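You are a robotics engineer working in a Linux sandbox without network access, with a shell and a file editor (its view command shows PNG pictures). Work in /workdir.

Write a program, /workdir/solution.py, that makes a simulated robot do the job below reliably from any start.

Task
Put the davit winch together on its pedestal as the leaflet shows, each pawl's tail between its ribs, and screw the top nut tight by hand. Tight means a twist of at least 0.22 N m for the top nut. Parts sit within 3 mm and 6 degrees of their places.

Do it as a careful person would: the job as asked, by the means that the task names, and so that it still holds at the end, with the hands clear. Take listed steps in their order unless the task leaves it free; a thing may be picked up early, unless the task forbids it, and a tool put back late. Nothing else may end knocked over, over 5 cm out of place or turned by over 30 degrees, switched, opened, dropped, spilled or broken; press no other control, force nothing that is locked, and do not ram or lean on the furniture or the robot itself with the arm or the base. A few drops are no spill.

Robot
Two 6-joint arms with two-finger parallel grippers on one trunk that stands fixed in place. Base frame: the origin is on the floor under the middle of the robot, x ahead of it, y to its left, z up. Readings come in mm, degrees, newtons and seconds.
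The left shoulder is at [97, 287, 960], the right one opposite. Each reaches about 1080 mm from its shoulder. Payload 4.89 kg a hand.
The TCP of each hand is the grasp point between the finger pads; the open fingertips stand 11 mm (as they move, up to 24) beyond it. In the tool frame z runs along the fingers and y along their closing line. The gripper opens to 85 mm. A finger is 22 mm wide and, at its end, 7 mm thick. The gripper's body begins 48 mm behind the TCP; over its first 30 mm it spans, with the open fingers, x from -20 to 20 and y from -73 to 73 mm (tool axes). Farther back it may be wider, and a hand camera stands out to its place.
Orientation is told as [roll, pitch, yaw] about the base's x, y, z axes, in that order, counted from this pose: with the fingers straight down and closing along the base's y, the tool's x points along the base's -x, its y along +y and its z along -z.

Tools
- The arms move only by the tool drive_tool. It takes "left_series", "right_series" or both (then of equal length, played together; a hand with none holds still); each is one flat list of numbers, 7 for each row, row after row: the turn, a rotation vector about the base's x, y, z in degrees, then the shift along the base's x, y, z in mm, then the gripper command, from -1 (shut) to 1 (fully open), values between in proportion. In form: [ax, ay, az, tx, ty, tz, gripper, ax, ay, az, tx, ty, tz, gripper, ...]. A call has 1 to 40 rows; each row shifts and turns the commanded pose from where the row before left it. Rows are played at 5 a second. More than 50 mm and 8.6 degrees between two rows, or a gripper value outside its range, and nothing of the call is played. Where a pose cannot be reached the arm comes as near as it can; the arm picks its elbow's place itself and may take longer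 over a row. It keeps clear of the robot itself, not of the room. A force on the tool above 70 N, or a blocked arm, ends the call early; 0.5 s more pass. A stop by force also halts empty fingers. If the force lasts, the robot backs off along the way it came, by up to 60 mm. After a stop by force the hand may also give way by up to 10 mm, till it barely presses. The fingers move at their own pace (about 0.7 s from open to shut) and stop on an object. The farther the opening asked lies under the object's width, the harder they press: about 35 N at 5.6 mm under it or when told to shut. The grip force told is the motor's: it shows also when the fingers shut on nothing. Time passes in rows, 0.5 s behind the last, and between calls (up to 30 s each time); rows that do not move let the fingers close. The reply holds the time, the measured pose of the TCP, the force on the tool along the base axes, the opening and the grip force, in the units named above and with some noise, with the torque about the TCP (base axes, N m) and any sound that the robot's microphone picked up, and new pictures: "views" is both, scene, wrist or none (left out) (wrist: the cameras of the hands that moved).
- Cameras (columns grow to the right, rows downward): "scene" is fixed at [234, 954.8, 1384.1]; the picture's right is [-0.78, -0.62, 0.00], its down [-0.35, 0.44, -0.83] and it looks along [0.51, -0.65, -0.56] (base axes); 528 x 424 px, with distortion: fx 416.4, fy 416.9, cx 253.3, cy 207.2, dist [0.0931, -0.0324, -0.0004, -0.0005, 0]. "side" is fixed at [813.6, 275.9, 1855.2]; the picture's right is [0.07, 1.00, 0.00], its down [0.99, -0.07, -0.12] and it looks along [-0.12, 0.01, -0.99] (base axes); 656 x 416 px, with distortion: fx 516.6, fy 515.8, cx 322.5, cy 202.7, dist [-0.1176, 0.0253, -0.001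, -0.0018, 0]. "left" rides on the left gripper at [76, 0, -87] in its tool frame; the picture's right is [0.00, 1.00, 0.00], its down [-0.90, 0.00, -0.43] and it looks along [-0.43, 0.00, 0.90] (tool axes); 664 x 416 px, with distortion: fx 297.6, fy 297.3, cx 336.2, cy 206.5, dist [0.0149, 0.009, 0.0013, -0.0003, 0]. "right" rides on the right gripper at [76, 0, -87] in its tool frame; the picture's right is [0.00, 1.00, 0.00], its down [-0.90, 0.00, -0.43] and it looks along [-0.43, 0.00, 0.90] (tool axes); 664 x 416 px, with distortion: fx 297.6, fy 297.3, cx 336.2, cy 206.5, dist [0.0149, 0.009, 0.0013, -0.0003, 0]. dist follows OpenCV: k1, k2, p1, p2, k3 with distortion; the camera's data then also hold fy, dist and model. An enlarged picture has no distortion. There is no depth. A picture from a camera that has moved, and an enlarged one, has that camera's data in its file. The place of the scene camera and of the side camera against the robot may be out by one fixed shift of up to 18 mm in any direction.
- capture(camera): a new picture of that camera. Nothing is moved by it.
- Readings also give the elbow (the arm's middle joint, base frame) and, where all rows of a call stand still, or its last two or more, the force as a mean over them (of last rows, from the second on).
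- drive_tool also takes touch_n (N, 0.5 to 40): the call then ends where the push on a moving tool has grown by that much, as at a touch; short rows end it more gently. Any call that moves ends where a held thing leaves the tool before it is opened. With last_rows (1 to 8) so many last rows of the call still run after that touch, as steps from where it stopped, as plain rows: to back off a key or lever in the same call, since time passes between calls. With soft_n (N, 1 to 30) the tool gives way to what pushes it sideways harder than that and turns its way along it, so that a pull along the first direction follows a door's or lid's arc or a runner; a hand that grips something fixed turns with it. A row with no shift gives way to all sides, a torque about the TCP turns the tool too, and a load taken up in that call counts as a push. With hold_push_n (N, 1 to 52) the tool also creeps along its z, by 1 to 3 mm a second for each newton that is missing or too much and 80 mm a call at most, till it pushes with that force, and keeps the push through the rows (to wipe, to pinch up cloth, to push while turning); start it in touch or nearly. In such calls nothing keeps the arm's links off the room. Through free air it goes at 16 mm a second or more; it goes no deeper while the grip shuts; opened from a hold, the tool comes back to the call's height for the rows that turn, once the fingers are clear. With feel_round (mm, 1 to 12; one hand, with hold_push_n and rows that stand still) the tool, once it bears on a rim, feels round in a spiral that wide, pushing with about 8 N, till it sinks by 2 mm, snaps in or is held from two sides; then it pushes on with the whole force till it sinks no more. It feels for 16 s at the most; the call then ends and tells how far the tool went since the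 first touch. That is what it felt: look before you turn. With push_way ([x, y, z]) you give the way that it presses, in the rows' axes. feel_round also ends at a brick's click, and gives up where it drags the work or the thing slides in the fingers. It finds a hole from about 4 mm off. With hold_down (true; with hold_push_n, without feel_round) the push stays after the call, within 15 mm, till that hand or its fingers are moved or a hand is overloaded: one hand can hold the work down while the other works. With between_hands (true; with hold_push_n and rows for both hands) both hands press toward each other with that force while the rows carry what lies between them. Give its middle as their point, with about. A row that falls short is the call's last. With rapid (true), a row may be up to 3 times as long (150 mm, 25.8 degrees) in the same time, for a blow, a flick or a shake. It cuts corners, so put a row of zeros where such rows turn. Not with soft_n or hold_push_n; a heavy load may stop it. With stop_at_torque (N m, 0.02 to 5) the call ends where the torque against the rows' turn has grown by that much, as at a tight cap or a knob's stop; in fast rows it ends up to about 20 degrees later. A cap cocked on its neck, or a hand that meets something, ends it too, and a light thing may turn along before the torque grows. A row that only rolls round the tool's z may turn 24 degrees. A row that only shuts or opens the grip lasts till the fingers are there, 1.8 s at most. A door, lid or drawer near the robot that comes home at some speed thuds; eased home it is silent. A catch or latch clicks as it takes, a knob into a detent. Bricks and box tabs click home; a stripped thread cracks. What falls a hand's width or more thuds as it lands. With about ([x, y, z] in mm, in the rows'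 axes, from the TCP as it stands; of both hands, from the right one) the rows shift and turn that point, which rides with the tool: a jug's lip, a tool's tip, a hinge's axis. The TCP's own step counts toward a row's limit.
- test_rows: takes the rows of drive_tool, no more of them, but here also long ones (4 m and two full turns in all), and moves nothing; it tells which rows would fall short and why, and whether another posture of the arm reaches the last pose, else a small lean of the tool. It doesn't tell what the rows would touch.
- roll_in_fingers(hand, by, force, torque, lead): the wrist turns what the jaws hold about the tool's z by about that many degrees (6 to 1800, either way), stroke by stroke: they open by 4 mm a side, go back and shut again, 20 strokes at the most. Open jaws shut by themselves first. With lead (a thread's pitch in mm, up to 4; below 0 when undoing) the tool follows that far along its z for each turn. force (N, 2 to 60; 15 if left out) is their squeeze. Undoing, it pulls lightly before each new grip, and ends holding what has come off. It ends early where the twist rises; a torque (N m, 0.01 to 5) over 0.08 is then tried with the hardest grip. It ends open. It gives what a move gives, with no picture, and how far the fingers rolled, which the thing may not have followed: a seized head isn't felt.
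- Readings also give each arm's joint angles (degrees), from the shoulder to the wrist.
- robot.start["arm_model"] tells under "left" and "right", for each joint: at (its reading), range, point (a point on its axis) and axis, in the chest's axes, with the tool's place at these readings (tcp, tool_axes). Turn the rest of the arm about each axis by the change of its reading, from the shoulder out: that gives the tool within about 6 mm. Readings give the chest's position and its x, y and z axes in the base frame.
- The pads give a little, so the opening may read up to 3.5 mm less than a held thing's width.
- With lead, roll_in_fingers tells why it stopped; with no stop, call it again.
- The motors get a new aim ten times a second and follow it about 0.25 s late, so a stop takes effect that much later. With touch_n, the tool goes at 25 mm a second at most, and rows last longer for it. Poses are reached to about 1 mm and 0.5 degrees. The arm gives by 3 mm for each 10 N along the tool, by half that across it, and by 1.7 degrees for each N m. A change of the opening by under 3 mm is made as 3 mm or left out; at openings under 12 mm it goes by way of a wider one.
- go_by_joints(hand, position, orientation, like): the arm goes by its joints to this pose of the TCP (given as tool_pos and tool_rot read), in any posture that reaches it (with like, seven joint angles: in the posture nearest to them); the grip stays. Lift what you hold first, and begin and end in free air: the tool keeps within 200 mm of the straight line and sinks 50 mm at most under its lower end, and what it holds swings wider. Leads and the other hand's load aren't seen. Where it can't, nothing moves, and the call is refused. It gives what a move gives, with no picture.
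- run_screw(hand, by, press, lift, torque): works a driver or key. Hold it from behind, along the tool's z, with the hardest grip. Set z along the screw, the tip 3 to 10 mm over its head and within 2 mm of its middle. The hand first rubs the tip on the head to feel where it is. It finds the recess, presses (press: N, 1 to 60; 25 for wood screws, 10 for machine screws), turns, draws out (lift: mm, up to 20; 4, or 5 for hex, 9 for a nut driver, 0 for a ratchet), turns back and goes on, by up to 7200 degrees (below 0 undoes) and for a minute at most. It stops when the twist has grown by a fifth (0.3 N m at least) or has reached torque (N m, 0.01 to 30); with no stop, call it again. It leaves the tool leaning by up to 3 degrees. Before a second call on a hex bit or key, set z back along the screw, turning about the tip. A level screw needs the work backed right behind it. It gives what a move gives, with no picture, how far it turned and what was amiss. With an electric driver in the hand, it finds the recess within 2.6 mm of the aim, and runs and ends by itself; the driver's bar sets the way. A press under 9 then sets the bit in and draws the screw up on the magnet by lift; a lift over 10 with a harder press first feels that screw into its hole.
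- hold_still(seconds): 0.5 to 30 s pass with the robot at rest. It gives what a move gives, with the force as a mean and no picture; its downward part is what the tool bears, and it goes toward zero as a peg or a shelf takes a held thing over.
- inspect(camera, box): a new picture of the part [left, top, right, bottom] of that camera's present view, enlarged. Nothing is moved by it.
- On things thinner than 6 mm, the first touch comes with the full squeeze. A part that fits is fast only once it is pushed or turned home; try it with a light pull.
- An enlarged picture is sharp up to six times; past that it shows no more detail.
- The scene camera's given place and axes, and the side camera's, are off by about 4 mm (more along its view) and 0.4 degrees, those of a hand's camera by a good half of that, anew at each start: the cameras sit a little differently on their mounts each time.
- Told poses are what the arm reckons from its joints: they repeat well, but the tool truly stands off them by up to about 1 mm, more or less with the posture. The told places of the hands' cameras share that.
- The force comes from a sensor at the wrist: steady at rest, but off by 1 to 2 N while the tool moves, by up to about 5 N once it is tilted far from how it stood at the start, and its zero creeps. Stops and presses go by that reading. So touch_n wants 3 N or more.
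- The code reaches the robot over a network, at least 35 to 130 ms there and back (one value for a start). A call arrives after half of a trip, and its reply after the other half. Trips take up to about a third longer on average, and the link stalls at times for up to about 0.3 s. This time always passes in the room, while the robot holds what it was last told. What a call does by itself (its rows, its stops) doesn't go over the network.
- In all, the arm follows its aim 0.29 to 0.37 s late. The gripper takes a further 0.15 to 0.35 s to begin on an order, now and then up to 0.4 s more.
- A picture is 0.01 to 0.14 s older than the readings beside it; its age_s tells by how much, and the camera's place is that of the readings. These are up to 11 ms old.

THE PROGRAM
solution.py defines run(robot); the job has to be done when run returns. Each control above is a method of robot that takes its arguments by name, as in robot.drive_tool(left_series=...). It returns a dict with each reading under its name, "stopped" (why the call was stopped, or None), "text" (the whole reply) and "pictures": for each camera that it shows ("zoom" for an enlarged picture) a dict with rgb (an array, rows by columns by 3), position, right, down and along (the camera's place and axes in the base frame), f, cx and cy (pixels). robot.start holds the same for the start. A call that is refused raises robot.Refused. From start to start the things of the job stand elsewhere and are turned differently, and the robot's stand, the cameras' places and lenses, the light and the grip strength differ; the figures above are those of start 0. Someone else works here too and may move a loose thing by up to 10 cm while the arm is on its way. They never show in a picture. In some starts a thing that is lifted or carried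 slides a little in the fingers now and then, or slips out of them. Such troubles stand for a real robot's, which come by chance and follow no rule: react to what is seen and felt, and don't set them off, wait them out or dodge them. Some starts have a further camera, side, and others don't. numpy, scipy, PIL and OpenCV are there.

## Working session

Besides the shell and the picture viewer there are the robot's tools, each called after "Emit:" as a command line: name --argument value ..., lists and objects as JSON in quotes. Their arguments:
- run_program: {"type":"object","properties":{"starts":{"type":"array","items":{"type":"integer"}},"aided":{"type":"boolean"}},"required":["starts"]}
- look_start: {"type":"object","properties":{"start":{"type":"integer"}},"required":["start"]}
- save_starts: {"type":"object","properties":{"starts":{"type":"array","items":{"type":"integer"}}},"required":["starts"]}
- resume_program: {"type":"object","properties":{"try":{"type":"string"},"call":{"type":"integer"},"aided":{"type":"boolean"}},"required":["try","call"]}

Start 0 reads:
t: 0.0
left_tool_pos: [648.9, 446.6, 1001.8]
left_tool_rot: [0.0, 0.1, 0.0]
left_wrist_force: [0.0, 0.0, 0.0]
left_moment: [0.0, 0.0, 0.0]
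left_gripper_width: 85.2
left_finger_force: 0.1
left_joint angles: [-15.7, 14.2, 0.0, 94.9, 109.0, 90.0, -15.7]
left_elbow: [162.0, 441.1, 1372.0]
right_tool_pos: [553.5, -86.0, 1023.4]
right_tool_rot: [-0.1, 0.0, -0.1]
right_wrist_force: [0.0, 0.0, 0.0]
right_moment: [0.0, 0.0, 0.0]
right_gripper_width: 85.2
right_finger_force: 0.0
right_joint angles: [21.1, 14.1, 0.0, 91.7, 105.7, 90.1, 21.2]
right_elbow: [154.0, -376.0, 1371.9]
chest position: [0.0, -0.1, 959.9]
chest axes: [[1.0, 0.0, 0.0], [0.0, 1.0, 0.0], [0.0, 0.0, 1.0]]
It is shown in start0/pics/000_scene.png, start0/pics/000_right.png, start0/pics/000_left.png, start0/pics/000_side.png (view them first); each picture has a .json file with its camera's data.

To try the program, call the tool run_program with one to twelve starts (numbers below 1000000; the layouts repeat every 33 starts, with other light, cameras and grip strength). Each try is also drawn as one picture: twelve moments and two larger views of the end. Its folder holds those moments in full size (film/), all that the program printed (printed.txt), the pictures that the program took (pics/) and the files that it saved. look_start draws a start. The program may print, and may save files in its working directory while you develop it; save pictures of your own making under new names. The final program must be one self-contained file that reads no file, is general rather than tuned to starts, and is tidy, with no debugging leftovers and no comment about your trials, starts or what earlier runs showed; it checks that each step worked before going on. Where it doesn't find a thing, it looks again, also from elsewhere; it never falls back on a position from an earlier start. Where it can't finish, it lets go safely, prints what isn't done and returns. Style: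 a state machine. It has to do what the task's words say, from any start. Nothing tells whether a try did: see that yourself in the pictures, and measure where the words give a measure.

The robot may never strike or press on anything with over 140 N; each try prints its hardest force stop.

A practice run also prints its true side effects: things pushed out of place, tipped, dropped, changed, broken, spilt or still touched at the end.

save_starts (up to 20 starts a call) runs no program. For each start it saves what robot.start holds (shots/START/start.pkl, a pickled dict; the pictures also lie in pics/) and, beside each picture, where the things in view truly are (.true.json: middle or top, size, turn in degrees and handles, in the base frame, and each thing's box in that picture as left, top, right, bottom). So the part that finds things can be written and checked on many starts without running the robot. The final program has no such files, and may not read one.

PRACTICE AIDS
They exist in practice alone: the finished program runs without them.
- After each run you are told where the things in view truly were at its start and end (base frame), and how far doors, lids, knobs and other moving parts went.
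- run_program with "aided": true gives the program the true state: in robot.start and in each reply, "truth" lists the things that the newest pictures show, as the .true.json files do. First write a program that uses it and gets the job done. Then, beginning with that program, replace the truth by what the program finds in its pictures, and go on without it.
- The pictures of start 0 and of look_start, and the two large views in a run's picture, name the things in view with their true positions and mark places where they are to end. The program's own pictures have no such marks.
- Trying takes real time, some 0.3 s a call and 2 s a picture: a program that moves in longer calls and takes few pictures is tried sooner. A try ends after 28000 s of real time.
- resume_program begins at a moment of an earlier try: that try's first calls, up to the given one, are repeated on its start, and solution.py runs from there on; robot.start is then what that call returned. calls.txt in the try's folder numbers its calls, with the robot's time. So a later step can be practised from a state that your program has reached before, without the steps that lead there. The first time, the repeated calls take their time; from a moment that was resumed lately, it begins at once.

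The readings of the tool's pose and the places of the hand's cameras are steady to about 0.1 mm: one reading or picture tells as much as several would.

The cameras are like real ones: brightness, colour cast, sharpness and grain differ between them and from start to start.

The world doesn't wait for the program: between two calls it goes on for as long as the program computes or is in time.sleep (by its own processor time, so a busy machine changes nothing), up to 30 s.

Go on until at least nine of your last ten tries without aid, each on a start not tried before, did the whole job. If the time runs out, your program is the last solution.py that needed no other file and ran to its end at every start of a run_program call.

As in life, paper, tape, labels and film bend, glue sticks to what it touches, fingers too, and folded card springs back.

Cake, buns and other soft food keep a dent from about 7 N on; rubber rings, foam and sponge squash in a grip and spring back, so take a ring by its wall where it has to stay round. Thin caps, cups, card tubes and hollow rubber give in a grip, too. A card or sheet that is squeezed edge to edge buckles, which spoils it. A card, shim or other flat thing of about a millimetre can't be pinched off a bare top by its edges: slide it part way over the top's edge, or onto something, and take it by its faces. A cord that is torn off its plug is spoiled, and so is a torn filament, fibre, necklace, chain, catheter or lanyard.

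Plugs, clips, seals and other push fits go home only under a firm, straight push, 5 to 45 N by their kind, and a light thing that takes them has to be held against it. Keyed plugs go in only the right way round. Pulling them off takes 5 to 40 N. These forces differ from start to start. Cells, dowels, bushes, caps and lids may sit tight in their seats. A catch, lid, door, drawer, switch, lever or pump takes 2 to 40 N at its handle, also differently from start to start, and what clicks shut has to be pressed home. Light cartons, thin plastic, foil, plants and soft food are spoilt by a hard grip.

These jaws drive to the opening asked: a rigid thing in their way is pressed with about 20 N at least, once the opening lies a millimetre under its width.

```bash
cd /workdir; ls -laR . | head -50; for f in start0/pics/*.json; do echo $f; cat $f; echo; done; nproc; free -g; python3 -c "import numpy, scipy, cv2, PIL; print(numpy.__version__, scipy.__version__, cv2.__version__, PIL.__version__)"
```

```text
.:
total 16
drwxr-xr-x  4 agent agent 4096 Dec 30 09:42 .
drwxr-xr-x 22 root  root  4096 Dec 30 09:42 ..
drwxr-xr-x  2 agent agent 4096 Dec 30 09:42 pics
drwxr-xr-x  3 agent agent 4096 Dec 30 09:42 start0

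./pics:
total 8
drwxr-xr-x 2 agent agent 4096 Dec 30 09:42 .
drwxr-xr-x 4 agent agent 4096 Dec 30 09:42 ..

./start0:
total 12
drwxr-xr-x 3 agent agent 4096 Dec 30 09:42 .
drwxr-xr-x 4 agent agent 4096 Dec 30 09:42 ..
drwxr-xr-x 2 agent agent 4096 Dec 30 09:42 pics

./start0/pics:
total 1404
drwxr-xr-x 2 agent agent   4096 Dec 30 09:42 .
drwxr-xr-x 3 agent agent   4096 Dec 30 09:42 ..
-rw-r--r-- 1 agent agent    271 Jan  1  1970 000_left.json
-rw-r--r-- 1 agent agent 324059 Jan  1  1970 000_left.png
-rw-r--r-- 1 agent agent    272 Jan  1  1970 000_right.json
-rw-r--r-- 1 agent agent 323265 Jan  1  1970 000_right.png
-rw-r--r-- 1 agent agent    273 Jan  1  1970 000_scene.json
-rw-r--r-- 1 agent agent 322953 Jan  1  1970 000_scene.png
-rw-r--r-- 1 agent agent    272 Jan  1  1970 000_side.json
-rw-r--r-- 1 agent agent 435708 Jan  1  1970 000_side.png
start0/pics/000_left.json
{"position": [571.7, 446.1, 1088.5], "right": [-0.0023, 1.0, -0.0008], "down": [0.9037, 0.0025, 0.4283], "along": [0.4283, 0.0002, -0.9037], "f": 297.6, "cx": 336.2, "cy": 206.5, "fy": 297.3, "dist": [0.0149, 0.009, 0.0013, -0.0003, 0], "model": "radial", "age_s": 0.025}
start0/pics/000_right.json
{"position": [479.1, -85.8, 1110.8], "right": [-0.0008, 1.0, -0.0027], "down": [0.9031, 0.0019, 0.4294], "along": [0.4294, -0.0021, -0.9031], "f": 297.6, "cx": 336.2, "cy": 206.5, "fy": 297.3, "dist": [0.0149, 0.009, 0.0013, -0.0003, 0], "model": "radial", "age_s": 0.033}
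start0/pics/000_scene.json
{"position": [234.0, 954.8, 1384.1], "right": [-0.7845, -0.6201, 0.0], "down": [-0.3472, 0.4393, -0.8285], "along": [0.5138, -0.65, -0.56], "f": 416.4, "cx": 253.3, "cy": 207.2, "fy": 416.9, "dist": [0.0931, -0.0324, -0.0004, -0.0005, 0], "model": "radial", "age_s": 0.117}
start0/pics/000_side.json
{"position": [813.6, 275.9, 1855.2], "right": [0.0718, 0.9974, 0.0], "down": [0.99, -0.0713, -0.1219], "along": [-0.1215, 0.0088, -0.9925], "f": 516.6, "cx": 322.5, "cy": 202.7, "fy": 515.8, "dist": [-0.1176, 0.0253, -0.001, -0.0018, 0], "model": "radial", "age_s": 0.093}
2
               total        used        free      shared  buff/cache   available
Mem:               3           0           3           0           0           3
Swap:              0           0           0
2.3.5 1.16.1 4.12.0 12.3.0
```

View /workdir/start0/pics/000_scene.png

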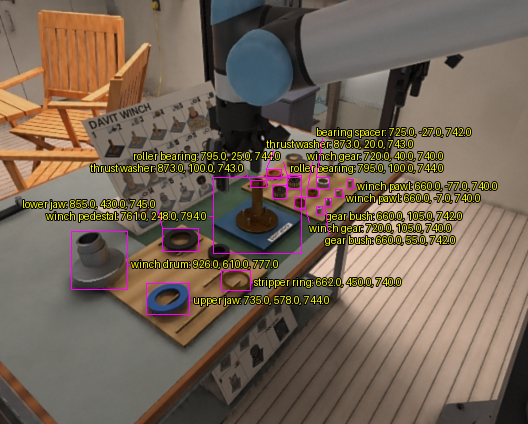

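View /workdir/start0/pics/000_right.png

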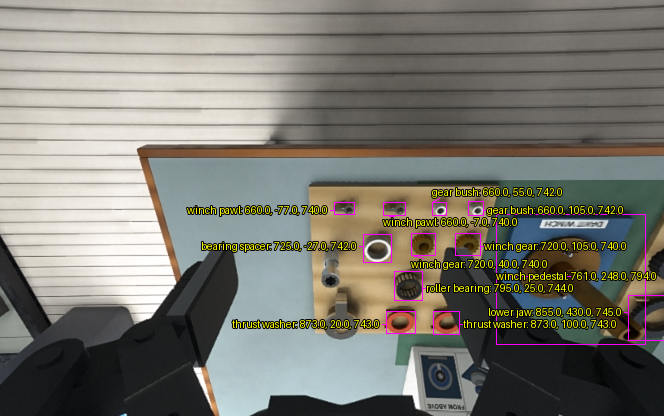

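View /workdir/start0/pics/000_left.png

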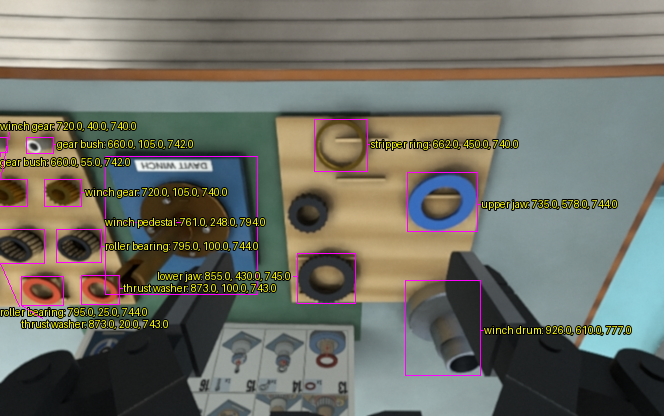

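View /workdir/start0/pics/000_side.png

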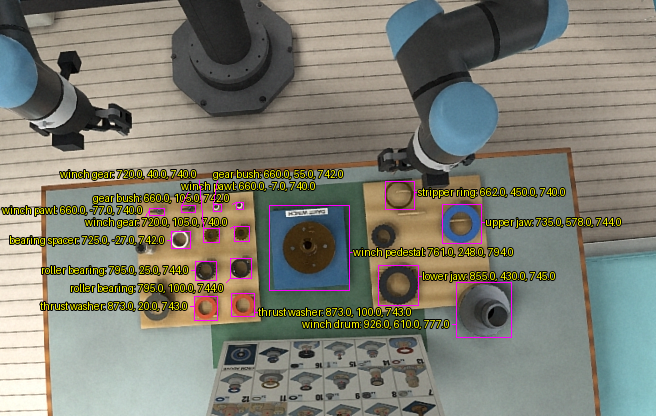

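Emit:
save_starts --starts '[0,1,2,3,4,5,6,7,8,9,10,11,12,13,14,15,16,17,18,19]'

```text
shots/0: start.pkl, pics/000_scene.true.json, pics/000_right.true.json, pics/000_left.true.json, pics/000_side.true.json
shots/1: start.pkl, pics/000_scene.true.json, pics/000_right.true.json, pics/000_left.true.json, pics/000_side.true.json
shots/2: start.pkl, pics/000_scene.true.json, pics/000_right.true.json, pics/000_left.true.json, pics/000_side.true.json
shots/3: start.pkl, pics/000_scene.true.json, pics/000_right.true.json, pics/000_left.true.json, pics/000_side.true.json
shots/4: start.pkl, pics/000_scene.true.json, pics/000_right.true.json, pics/000_left.true.json, pics/000_side.true.json
shots/5: start.pkl, pics/000_scene.true.json, pics/000_right.true.json, pics/000_left.true.json, pics/000_side.true.json
shots/6: start.pkl, pics/000_scene.true.json, pics/000_right.true.json, pics/000_left.true.json, pics/000_side.true.json
shots/7: start.pkl, pics/000_scene.true.json, pics/000_right.true.json, pics/000_left.true.json, pics/000_side.true.json
shots/8: start.pkl, pics/000_scene.true.json, pics/000_right.true.json, pics/000_left.true.json, pics/000_side.true.json
shots/9: start.pkl, pics/000_scene.true.json, pics/000_right.true.json, pics/000_left.true.json, pics/000_side.true.json
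shots/10: start.pkl, pics/000_scene.true.json, pics/000_right.true.json, pics/000_left.true.json, pics/000_side.true.json
shots/11: start.pkl, pics/000_scene.true.json, pics/000_right.true.json, pics/000_left.true.json, pics/000_side.true.json
shots/12: start.pkl, pics/000_scene.true.json, pics/000_right.true.json, pics/000_left.true.json, pics/000_side.true.json
shots/13: start.pkl, pics/000_scene.true.json, pics/000_right.true.json, pics/000_left.true.json, pics/000_side.true.json
shots/14: start.pkl, pics/000_scene.true.json, pics/000_right.true.json, pics/000_left.true.json, pics/000_side.true.json
shots/15: start.pkl, pics/000_scene.true.json, pics/000_right.true.json, pics/000_left.true.json, pics/000_side.true.json
shots/16: start.pkl, pics/000_scene.true.json, pics/000_right.true.json, pics/000_left.true.json, pics/000_side.true.json
shots/17: start.pkl, pics/000_scene.true.json, pics/000_right.true.json, pics/000_left.true.json, pics/000_side.true.json
shots/18: start.pkl, pics/000_scene.true.json, pics/000_right.true.json, pics/000_left.true.json, pics/000_side.true.json
shots/19: start.pkl, pics/000_scene.true.json, pics/000_right.true.json, pics/000_left.true.json, pics/000_side.true.json
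```

Emit:
look_start --start 1

```text
t: 0.0
left_tool_pos: [531.2, 305.4, 1047.0]
left_tool_rot: [0.0, 0.0, 0.0]
left_wrist_force: [0.0, 0.0, 0.0]
left_moment: [0.0, 0.0, 0.0]
left_gripper_width: 85.2
left_finger_force: 0.1
left_joint angles: [-2.4, -1.9, 0.0, 106.1, 104.2, 90.0, -2.3]
left_elbow: [46.0, 412.1, 1384.9]
right_tool_pos: [544.9, -129.5, 1041.9]
right_tool_rot: [-0.1, 0.0, 0.0]
right_wrist_force: [0.0, 0.0, 0.0]
right_moment: [0.0, 0.0, 0.0]
right_gripper_width: 85.2
right_finger_force: 0.1
right_joint angles: [17.2, 9.4, 0.0, 94.7, 104.1, 90.1, 17.2]
right_elbow: [123.9, -393.0, 1379.1]
chest position: [-0.0, -0.1, 960.1]
chest axes: [[1.0, 0.0, 0.0], [0.0, 1.0, 0.0], [0.0, 0.0, 1.0]]
pictures: runs/002_start1/pics/000_scene.png, runs/002_start1/pics/000_right.png, runs/002_start1/pics/000_left.png, runs/002_start1/pics/000_side.png
```

```bash
cd /workdir; ls; ls shots/0 shots/0/pics; cat shots/0/pics/000_side.true.json; echo; python3 -c "
import pickle
d=pickle.load(open('shots/0/start.pkl','rb'))
for k,v in d.items():
    if k=='pictures':
        for c,p in v.items(): print(c,{kk:(vv if kk!='rgb' else vv.shape) for kk,vv in p.items()})
    else: print(k,repr(v))
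"
```

```text
pics
runs
shots
start0
shots/0:
pics
start.pkl

shots/0/pics:
000_left.json
000_left.png
000_left.true.json
000_right.json
000_right.png
000_right.true.json
000_scene.json
000_scene.png
000_scene.true.json
000_side.json
000_side.png
000_side.true.json
{"time_s": 0.0, "things": [{"name": "winch pedestal", "centre": [761.0, 248.0, 794.0], "size": [160.0, 170.0, 138.0], "yaw": -90.0, "tilt": 0, "foot_top_z": [725.0, 863.0], "box": [269, 205, 349, 290]}, {"name": "gear bush", "centre": [660.0, 105.0, 742.0], "size": [14.0, 14.0, 16.0], "yaw": -90.0, "tilt": 0, "foot_top_z": [734.0, 750.0], "box": [236, 202, 243, 209]}, {"name": "winch gear", "centre": [720.0, 105.0, 740.0], "size": [31.0, 31.0, 13.0], "yaw": -90.0, "tilt": 0, "foot_top_z": [734.0, 747.0], "box": [234, 226, 249, 241]}, {"name": "winch pawl", "centre": [660.0, -7.0, 740.0], "size": [28.0, 14.0, 13.0], "yaw": -90.0, "tilt": 0, "foot_top_z": [734.0, 747.0], "box": [181, 205, 195, 212]}, {"name": "roller bearing", "centre": [795.0, 100.0, 744.0], "size": [40.0, 40.0, 20.0], "yaw": -90.0, "tilt": 0, "foot_top_z": [734.0, 754.0], "box": [230, 258, 251, 278]}, {"name": "thrust washer", "centre": [873.0, 100.0, 743.0], "size": [48.0, 48.0, 4.0], "yaw": -90.0, "tilt": 0, "foot_top_z": [741.0, 745.0], "box": [231, 293, 254, 316]}, {"name": "gear bush", "centre": [660.0, 55.0, 742.0], "size": [14.0, 14.0, 16.0], "yaw": -90.0, "tilt": 0, "foot_top_z": [734.0, 750.0], "box": [213, 204, 221, 211]}, {"name": "winch gear", "centre": [720.0, 40.0, 740.0], "size": [31.0, 31.0, 13.0], "yaw": -90.0, "tilt": 0, "foot_top_z": [734.0, 747.0], "box": [203, 228, 219, 242]}, {"name": "winch pawl", "centre": [660.0, -77.0, 740.0], "size": [28.0, 14.0, 13.0], "yaw": -90.0, "tilt": 0, "foot_top_z": [734.0, 747.0], "box": [149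, 208, 164, 215]}, {"name": "roller bearing", "centre": [795.0, 25.0, 744.0], "size": [40.0, 40.0, 20.0], "yaw": -90.0, "tilt": 0, "foot_top_z": [734.0, 754.0], "box": [195, 261, 216, 280]}, {"name": "thrust washer", "centre": [873.0, 20.0, 743.0], "size": [48.0, 48.0, 4.0], "yaw": -90.0, "tilt": 0, "foot_top_z": [741.0, 745.0], "box": [194, 296, 217, 320]}, {"name": "bearing spacer", "centre": [725.0, -27.0, 742.0], "size": [38.0, 38.0, 16.0], "yaw": -90.0, "tilt": 0, "foot_top_z": [734.0, 750.0], "box": [171, 231, 190, 248]}, {"name": "winch drum", "centre": [926.0, 610.0, 777.0], "size": [112.0, 112.0, 93.0], "yaw": 120.0, "tilt": 6, "foot_top_z": [724.0, 830.0], "box": [456, 282, 511, 337]}, {"name": "lower jaw", "centre": [855.0, 430.0, 745.0], "size": [84.0, 84.0, 8.0], "yaw": -90.0, "tilt": 0, "foot_top_z": [741.0, 749.0], "box": [378, 265, 418, 305]}, {"name": "stripper ring", "centre": [662.0, 450.0, 740.0], "size": [62.0, 62.0, 5.0], "yaw": -163.0, "tilt": 7, "foot_top_z": [733.0, 747.0], "box": [385, 181, 414, 209]}, {"name": "upper jaw", "centre": [735.0, 578.0, 744.0], "size": [84.0, 84.0, 7.0], "yaw": -118.0, "tilt": 9, "foot_top_z": [732.0, 756.0], "box": [442, 204, 481, 243]}]}
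stopped None
text 't: 0.0\nleft_tool_pos: [648.9, 446.6, 1001.8]\nleft_tool_rot: [0.0, 0.1, 0.0]\nleft_wrist_force: [0.0, 0.0, 0.0]\nleft_moment: [0.0, 0.0, 0.0]\nleft_gripper_width: 85.2\nleft_finger_force: 0.1\nleft_joint angles: [-15.7, 14.2, 0.0, 94.9, 109.0, 90.0, -15.7]\nleft_elbow: [162.0, 441.1, 1372.0]\nright_tool_pos: [553.5, -86.0, 1023.4]\nright_tool_rot: [-0.1, 0.0, -0.1]\nright_wrist_force: [0.0, 0.0, 0.0]\nright_moment: [0.0, 0.0, 0.0]\nright_gripper_width: 85.2\nright_finger_force: 0.0\nright_joint angles: [21.1, 14.1, 0.0, 91.7, 105.7, 90.1, 21.2]\nright_elbow: [154.0, -376.0, 1371.9]\nchest position: [0.0, -0.1, 959.9]\nchest axes: [[1.0, 0.0, 0.0], [0.0, 1.0, 0.0], [0.0, 0.0, 1.0]]'
t 0.0
left_tool_pos [648.9, 446.6, 1001.8]
left_tool_rot [0.0, 0.1, 0.0]
left_wrist_force [0.0, 0.0, 0.0]
left_moment [0.0, 0.0, 0.0]
left_gripper_width 85.2
left_finger_force 0.1
left_joint angles [-15.7, 14.2, 0.0, 94.9, 109.0, 90.0, -15.7]
left_elbow [162.0, 441.1, 1372.0]
right_tool_pos [553.5, -86.0, 1023.4]
right_tool_rot [-0.1, 0.0, -0.1]
right_wrist_force [0.0, 0.0, 0.0]
right_moment [0.0, 0.0, 0.0]
right_gripper_width 85.2
right_finger_force 0.0
right_joint angles [21.1, 14.1, 0.0, 91.7, 105.7, 90.1, 21.2]
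right_elbow [154.0, -376.0, 1371.9]
chest position [0.0, -0.1, 959.9]
chest axes [[1.0, 0.0, 0.0], [0.0, 1.0, 0.0], [0.0, 0.0, 1.0]]
scene {'position': array([ 234. ,  954.8, 1384.1]), 'right': array([-0.7845, -0.6201,  0.    ]), 'down': array([-0.3472,  0.4393, -0.8285]), 'along': array([ 0.5138, -0.65  , -0.56  ]), 'f': 416.4, 'cx': 253.3, 'cy': 207.2, 'fy': 416.9, 'dist': array([ 0.0931, -0.0324, -0.0004, -0.0005,  0.    ]), 'model': 'radial', 'age_s': 0.117, 'rgb': (424, 528, 3)}
right {'position': array([ 479.1,  -85.8, 1110.8]), 'right': array([-8.0e-04,  1.0e+00, -2.7e-03]), 'down': array([0.9031, 0.0019, 0.4294]), 'along': array([ 0.4294, -0.0021, -0.9031]), 'f': 297.6, 'cx': 336.2, 'cy': 206.5, 'fy': 297.3, 'dist': array([ 0.0149,  0.009 ,  0.0013, -0.0003,  0.    ]), 'model': 'radial', 'age_s': 0.033, 'rgb': (416, 664, 3)}
left {'position': array([ 571.7,  446.1, 1088.5]), 'right': array([-2.3e-03,  1.0e+00, -8.0e-04]), 'down': array([0.9037, 0.0025, 0.4283]), 'along': array([ 4.283e-01,  2.000e-04, -9.037e-01]), 'f': 297.6, 'cx': 336.2, 'cy': 206.5, 'fy': 297.3, 'dist': array([ 0.0149,  0.009 ,  0.0013, -0.0003,  0.    ]), 'model': 'radial', 'age_s': 0.025, 'rgb': (416, 664, 3)}
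side {'position': array([ 813.6,  275.9, 1855.2]), 'right': array([0.0718, 0.9974, 0.    ]), 'down': array([ 0.99  , -0.0713, -0.1219]), 'along': array([-0.1215,  0.0088, -0.9925]), 'f': 516.6, 'cx': 322.5, 'cy': 202.7, 'fy': 515.8, 'dist': array([-0.1176,  0.0253, -0.001 , -0.0018,  0.    ]), 'model': 'radial', 'age_s': 0.093, 'rgb': (416, 656, 3)}
arm_model {'left': {'at': [-15.74, 14.17, 0.0, 94.91, 108.98, 90.0, -15.69], 'range': [[-170.0, 170.0], [-95.0, 112.0], [0.0, 0.0], [2.0, 164.0], [-66.0, 273.0], [-170.0, 170.0], [-175.0, 175.0]], 'point': [[60.0, 420.0, 0.0], [97.4, 287.2, 0.0], [97.4, 287.2, 0.0], [162.0, 441.5, 412.1], [518.6, 541.9, 284.0], [553.1, 419.7, 284.0], [649.2, 446.8, 183.8]], 'axis': [[0.0, 0.0, -1.0], [-0.2712, 0.9625, 0.0], [0.0, 0.0, 0.0], [-0.2712, 0.9625, 0.0], [0.2712, -0.9625, 0.0], [0.9625, 0.2712, -0.0016], [0.0016, 0.0004, 1.0]], 'slides': [False, False, False, False, False, False, False], 'tcp': [648.9, 446.7, 41.8], 'tool_axes': [[-1.0, -0.0007, 0.0016], [-0.0007, 1.0, -0.0004], [-0.0016, -0.0004, -1.0]]}, 'right': {'at': [21.13, 14.12, 0.0, 91.66, 105.73, 90.1, 21.18], 'range': [[-170.0, 170.0], [-95.0, 112.0], [0.0, 0.0], [2.0, 164.0], [-66.0, 273.0], [-170.0, 170.0], [-175.0, 175.0]], 'point': [[60.0, -420.0, 0.0], [10.3, -291.3, 0.0], [10.3, -291.3, 0.0], [154.2, -376.1, 412.2], [506.0, -240.1, 305.6], [460.3, -121.7, 305.6], [553.5, -85.8, 205.5]], 'axis': [[0.0, 0.0, 1.0], [-0.3605, 0.9328, 0.0], [0.0, 0.0, 0.0], [-0.3605, 0.9328, 0.0], [0.3605, -0.9328, 0.0], [-0.9328, -0.3605, 0.0009], [-0.0002, -0.0019, -1.0]], 'slides': [False, False, False, False, False, False, False], 'tcp': [553.5, -86.1, 63.4], 'tool_axes': [[-1.0, 0.001, 0.0002], [0.001, 1.0, -0.0019], [-0.0002, -0.0019, -1.0]]}}
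```

View /workdir/runs/002_start1/pics/000_side.png

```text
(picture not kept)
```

Emit:
save_starts --starts '[20,21,22,23,24,25,26,27,28,29,30,31,32]'

```text
shots/20: start.pkl, pics/000_scene.true.json, pics/000_right.true.json, pics/000_left.true.json, pics/000_side.true.json
shots/21: start.pkl, pics/000_scene.true.json, pics/000_right.true.json, pics/000_left.true.json, pics/000_side.true.json
shots/22: start.pkl, pics/000_scene.true.json, pics/000_right.true.json, pics/000_left.true.json, pics/000_side.true.json
shots/23: start.pkl, pics/000_scene.true.json, pics/000_right.true.json, pics/000_left.true.json, pics/000_side.true.json
shots/24: start.pkl, pics/000_scene.true.json, pics/000_right.true.json, pics/000_left.true.json, pics/000_side.true.json
shots/25: start.pkl, pics/000_scene.true.json, pics/000_right.true.json, pics/000_left.true.json, pics/000_side.true.json
shots/26: start.pkl, pics/000_scene.true.json, pics/000_right.true.json, pics/000_left.true.json, pics/000_side.true.json
shots/27: start.pkl, pics/000_scene.true.json, pics/000_right.true.json, pics/000_left.true.json, pics/000_side.true.json
shots/28: start.pkl, pics/000_scene.true.json, pics/000_right.true.json, pics/000_left.true.json, pics/000_side.true.json
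shots/29: start.pkl, pics/000_scene.true.json, pics/000_right.true.json, pics/000_left.true.json, pics/000_side.true.json
shots/30: start.pkl, pics/000_scene.true.json, pics/000_right.true.json, pics/000_left.true.json, pics/000_side.true.json
shots/31: start.pkl, pics/000_scene.true.json, pics/000_right.true.json, pics/000_left.true.json, pics/000_side.true.json
shots/32: start.pkl, pics/000_scene.true.json, pics/000_right.true.json, pics/000_left.true.json, pics/000_side.true.json
```

```bash
cd /workdir; mkdir -p tools; cat > tools/truths.py <<'E'
import json,glob,pickle,sys
for s in range(int(sys.argv[1]),int(sys.argv[2])):
    things={}
    for f in glob.glob(f'shots/{s}/pics/*.true.json'):
        for t in json.load(open(f))['things']:
            things[(t['name'],tuple(t['centre']))]=t
    d=pickle.load(open(f'shots/{s}/start.pkl','rb'))
    print('== start',s,list(d['pictures']),d['left_tool_pos'],d['right_tool_pos'],d['chest position'])
    for k in sorted(things):
        t=things[k]; print('   ',t['name'],t['centre'],t['size'],t['yaw'],t['tilt'],t['foot_top_z'],{a:b for a,b in t.items() if a not in('name','centre','size','yaw','tilt','foot_top_z','box')} or '')
E
python3 tools/truths.py 0 6
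```

```text
== start 0 ['scene', 'right', 'left', 'side'] [648.9, 446.6, 1001.8] [553.5, -86.0, 1023.4] [0.0, -0.1, 959.9]
    bearing spacer [725.0, -27.0, 742.0] [38.0, 38.0, 16.0] -90.0 0 [734.0, 750.0] 
    gear bush [660.0, 55.0, 742.0] [14.0, 14.0, 16.0] -90.0 0 [734.0, 750.0] 
    gear bush [660.0, 105.0, 742.0] [14.0, 14.0, 16.0] -90.0 0 [734.0, 750.0] 
    lower jaw [855.0, 430.0, 745.0] [84.0, 84.0, 8.0] -90.0 0 [741.0, 749.0] 
    roller bearing [795.0, 25.0, 744.0] [40.0, 40.0, 20.0] -90.0 0 [734.0, 754.0] 
    roller bearing [795.0, 100.0, 744.0] [40.0, 40.0, 20.0] -90.0 0 [734.0, 754.0] 
    stripper ring [662.0, 450.0, 740.0] [62.0, 62.0, 5.0] -163.0 7 [733.0, 747.0] 
    thrust washer [873.0, 20.0, 743.0] [48.0, 48.0, 4.0] -90.0 0 [741.0, 745.0] 
    thrust washer [873.0, 100.0, 743.0] [48.0, 48.0, 4.0] -90.0 0 [741.0, 745.0] 
    upper jaw [735.0, 578.0, 744.0] [84.0, 84.0, 7.0] -118.0 9 [732.0, 756.0] 
    winch drum [926.0, 610.0, 777.0] [112.0, 112.0, 93.0] 120.0 6 [724.0, 830.0] 
    winch gear [720.0, 40.0, 740.0] [31.0, 31.0, 13.0] -90.0 0 [734.0, 747.0] 
    winch gear [720.0, 105.0, 740.0] [31.0, 31.0, 13.0] -90.0 0 [734.0, 747.0] 
    winch pawl [660.0, -77.0, 740.0] [28.0, 14.0, 13.0] -90.0 0 [734.0, 747.0] 
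    winch pawl [660.0, -7.0, 740.0] [28.0, 14.0, 13.0] -90.0 0 [734.0, 747.0] 
    winch pedestal [761.0, 248.0, 794.0] [160.0, 170.0, 138.0] -90.0 0 [725.0, 863.0] 
== start 1 ['scene', 'right', 'left', 'side'] [531.2, 305.4, 1047.0] [544.9, -129.5, 1041.9] [-0.0, -0.1, 960.1]
    bearing spacer [725.0, -127.0, 742.0] [38.0, 38.0, 16.0] -90.0 0 [734.0, 750.0] 
    gear bush [660.0, -45.0, 742.0] [14.0, 14.0, 16.0] -90.0 0 [734.0, 750.0] 
    gear bush [660.0, 5.0, 742.0] [14.0, 14.0, 16.0] -90.0 0 [734.0, 750.0] 
    lower jaw [855.0, 330.0, 745.0] [84.0, 84.0, 8.0] -90.0 0 [741.0, 749.0] 
    roller bearing [795.0, -75.0, 744.0] [40.0, 40.0, 20.0] -90.0 0 [734.0, 754.0] 
    roller bearing [795.0, 0.0, 744.0] [40.0, 40.0, 20.0] -90.0 0 [734.0, 754.0] 
    stripper ring [639.0, 352.0, 739.0] [62.0, 62.0, 5.0] -66.0 17 [725.0, 753.0] 
    thrust washer [873.0, -80.0, 743.0] [48.0, 48.0, 4.0] -90.0 0 [741.0, 745.0] 
    thrust washer [873.0, 0.0, 743.0] [48.0, 48.0, 4.0] -90.0 0 [741.0, 745.0] 
    upper jaw [674.0, 473.0, 743.0] [84.0, 84.0, 7.0] -121.0 8 [732.0, 754.0] 
    winch drum [910.0, 489.0, 779.0] [112.0, 112.0, 93.0] -14.0 8 [722.0, 836.0] 
    winch gear [720.0, -60.0, 740.0] [31.0, 31.0, 13.0] -90.0 0 [734.0, 747.0] 
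    winch gear [720.0, 5.0, 740.0] [31.0, 31.0, 13.0] -90.0 0 [734.0, 747.0] 
    winch pawl [660.0, -177.0, 740.0] [28.0, 14.0, 13.0] -90.0 0 [734.0, 747.0] 
    winch pawl [660.0, -107.0, 740.0] [28.0, 14.0, 13.0] -90.0 0 [734.0, 747.0] 
    winch pedestal [748.0, 137.0, 794.0] [160.0, 170.0, 138.0] -92.0 0 [725.0, 863.0] 
== start 2 ['scene', 'right', 'left', 'side'] [532.1, 396.4, 1089.7] [549.9, -108.4, 1018.8] [-0.2, 0.1, 960.1]
    bearing spacer [775.0, -77.0, 742.0] [38.0, 38.0, 16.0] -90.0 0 [734.0, 750.0] 
    gear bush [710.0, 55.0, 742.0] [14.0, 14.0, 16.0] -90.0 0 [734.0, 750.0] 
    gear bush [716.0, 84.0, 742.0] [14.0, 14.0, 16.0] -123.0 0 [734.0, 750.0] 
    lower jaw [905.0, 380.0, 745.0] [84.0, 84.0, 8.0] -90.0 0 [741.0, 749.0] 
    roller bearing [845.0, -25.0, 744.0] [40.0, 40.0, 20.0] -90.0 0 [734.0, 754.0] 
    roller bearing [845.0, 50.0, 744.0] [40.0, 40.0, 20.0] -90.0 0 [734.0, 754.0] 
    stripper ring [679.0, 422.0, 736.0] [62.0, 62.0, 5.0] 12.0 17 [723.0, 749.0] 
    thrust washer [923.0, -30.0, 743.0] [48.0, 48.0, 4.0] -90.0 0 [741.0, 745.0] 
    thrust washer [923.0, 50.0, 743.0] [48.0, 48.0, 4.0] -90.0 0 [741.0, 745.0] 
    upper jaw [754.0, 544.0, 744.0] [84.0, 84.0, 7.0] 138.0 0 [741.0, 748.0] 
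    winch drum [933.0, 556.0, 779.0] [112.0, 112.0, 93.0] -36.0 9 [724.0, 835.0] 
    winch gear [676.0, -2.0, 739.0] [31.0, 31.0, 13.0] -113.0 36 [722.0, 757.0] 
    winch gear [770.0, 55.0, 740.0] [31.0, 31.0, 13.0] -90.0 0 [734.0, 747.0] 
    winch pawl [692.0, -118.0, 740.0] [28.0, 14.0, 13.0] -4.0 0 [734.0, 747.0] 
    winch pawl [710.0, -57.0, 740.0] [28.0, 14.0, 13.0] -90.0 0 [734.0, 747.0] 
    winch pedestal [795.0, 203.0, 794.0] [160.0, 170.0, 138.0] -82.0 0 [725.0, 863.0] 
== start 3 ['scene', 'right', 'left', 'side'] [650.2, 283.3, 1009.5] [614.8, -324.3, 1043.2] [0.2, -0.2, 960.1]
    bearing spacer [725.0, -227.0, 742.0] [38.0, 38.0, 16.0] -90.0 0 [734.0, 750.0] 
    gear bush [644.0, -125.0, 742.0] [14.0, 14.0, 16.0] -35.0 0 [734.0, 750.0] 
    gear bush [660.0, -95.0, 742.0] [14.0, 14.0, 16.0] -90.0 0 [734.0, 750.0] 
    lower jaw [855.0, 230.0, 745.0] [84.0, 84.0, 8.0] -90.0 0 [741.0, 749.0] 
    roller bearing [678.0, -376.0, 735.0] [40.0, 40.0, 20.0] 24.0 0 [725.0, 745.0] 
    roller bearing [795.0, -100.0, 744.0] [40.0, 40.0, 20.0] -90.0 0 [734.0, 754.0] 
    stripper ring [670.0, 248.0, 740.0] [62.0, 62.0, 5.0] 1.0 7 [732.0, 748.0] 
    thrust washer [873.0, -180.0, 743.0] [48.0, 48.0, 4.0] -90.0 0 [741.0, 745.0] 
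    thrust washer [873.0, -100.0, 743.0] [48.0, 48.0, 4.0] -90.0 0 [741.0, 745.0] 
    upper jaw [695.0, 383.0, 744.0] [84.0, 84.0, 7.0] -90.0 0 [741.0, 748.0] 
    winch drum [842.0, 367.0, 780.0] [112.0, 112.0, 93.0] -90.0 0 [734.0, 827.0] 
    winch gear [720.0, -160.0, 740.0] [31.0, 31.0, 13.0] -90.0 0 [734.0, 747.0] 
    winch gear [720.0, -95.0, 740.0] [31.0, 31.0, 13.0] -90.0 0 [734.0, 747.0] 
    winch pawl [644.0, -190.0, 740.0] [28.0, 14.0, 13.0] 82.0 0 [734.0, 747.0] 
    winch pawl [660.0, -277.0, 740.0] [28.0, 14.0, 13.0] -90.0 0 [734.0, 747.0] 
    winch pedestal [800.0, 51.0, 794.0] [160.0, 170.0, 138.0] -95.0 0 [725.0, 863.0] 
== start 4 ['scene', 'right', 'left', 'side'] [524.2, 198.8, 1085.9] [593.0, -362.3, 1090.2] [-0.1, -0.1, 960.0]
    bearing spacer [776.0, -280.0, 742.0] [38.0, 38.0, 16.0] -88.0 0 [734.0, 750.0] 
    gear bush [708.0, -150.0, 742.0] [14.0, 14.0, 16.0] -88.0 0 [734.0, 750.0] 
    gear bush [709.0, -200.0, 742.0] [14.0, 14.0, 16.0] -88.0 0 [734.0, 750.0] 
    lower jaw [905.0, 180.0, 745.0] [84.0, 84.0, 8.0] -90.0 0 [741.0, 749.0] 
    roller bearing [767.0, -427.0, 735.0] [40.0, 40.0, 20.0] 75.0 0 [725.0, 745.0] 
    roller bearing [843.0, -151.0, 744.0] [40.0, 40.0, 20.0] -88.0 0 [734.0, 754.0] 
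    stripper ring [684.0, 192.0, 738.0] [62.0, 62.0, 5.0] -71.0 17 [724.0, 751.0] 
    thrust washer [921.0, -149.0, 743.0] [48.0, 48.0, 4.0] -88.0 0 [741.0, 745.0] 
    thrust washer [923.0, -229.0, 743.0] [48.0, 48.0, 4.0] -88.0 0 [741.0, 745.0] 
    upper jaw [745.0, 333.0, 744.0] [84.0, 84.0, 7.0] -90.0 0 [741.0, 748.0] 
    winch drum [945.0, 350.0, 779.0] [112.0, 112.0, 93.0] 131.0 8 [724.0, 834.0] 
    winch gear [768.0, -148.0, 740.0] [31.0, 31.0, 13.0] -88.0 0 [734.0, 747.0] 
    winch gear [770.0, -213.0, 740.0] [31.0, 31.0, 13.0] -88.0 0 [734.0, 747.0] 
    winch pawl [711.0, -262.0, 740.0] [28.0, 14.0, 13.0] -88.0 0 [734.0, 747.0] 
    winch pawl [713.0, -332.0, 740.0] [28.0, 14.0, 13.0] -88.0 0 [734.0, 747.0] 
    winch pedestal [809.0, -7.0, 794.0] [160.0, 170.0, 138.0] -92.0 0 [725.0, 863.0] 
== start 5 ['scene', 'right', 'left', 'side'] [555.9, 72.7, 1039.9] [516.6, -403.7, 1085.2] [-0.1, -0.0, 960.0]
    bearing spacer [725.0, -427.0, 742.0] [38.0, 38.0, 16.0] -90.0 0 [734.0, 750.0] 
    gear bush [659.0, -267.0, 742.0] [14.0, 14.0, 16.0] 81.0 0 [734.0, 750.0] 
    gear bush [660.0, -345.0, 742.0] [14.0, 14.0, 16.0] -90.0 0 [734.0, 750.0] 
    lower jaw [851.0, 62.0, 745.0] [84.0, 84.0, 8.0] -164.0 0 [741.0, 749.0] 
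    roller bearing [795.0, -375.0, 744.0] [40.0, 40.0, 20.0] -90.0 0 [734.0, 754.0] 
    roller bearing [795.0, -300.0, 744.0] [40.0, 40.0, 20.0] -90.0 0 [734.0, 754.0] 
    stripper ring [622.0, -18.0, 733.0] [62.0, 62.0, 5.0] 29.0 10 [725.0, 741.0] 
    thrust washer [873.0, -380.0, 743.0] [48.0, 48.0, 4.0] -90.0 0 [741.0, 745.0] 
    thrust washer [873.0, -300.0, 743.0] [48.0, 48.0, 4.0] -90.0 0 [741.0, 745.0] 
    upper jaw [700.0, 132.0, 744.0] [84.0, 84.0, 7.0] -130.0 0 [741.0, 748.0] 
    winch drum [859.0, 213.0, 780.0] [112.0, 112.0, 93.0] 38.0 0 [734.0, 827.0] 
    winch gear [720.0, -360.0, 740.0] [31.0, 31.0, 13.0] -90.0 0 [734.0, 747.0] 
    winch gear [720.0, -295.0, 740.0] [31.0, 31.0, 13.0] -90.0 0 [734.0, 747.0] 
    winch pawl [660.0, -477.0, 740.0] [28.0, 14.0, 13.0] -90.0 0 [734.0, 747.0] 
    winch pawl [660.0, -407.0, 740.0] [28.0, 14.0, 13.0] -90.0 0 [734.0, 747.0] 
    winch pedestal [778.0, -143.0, 794.0] [160.0, 170.0, 138.0] -87.0 0 [725.0, 863.0] 
```

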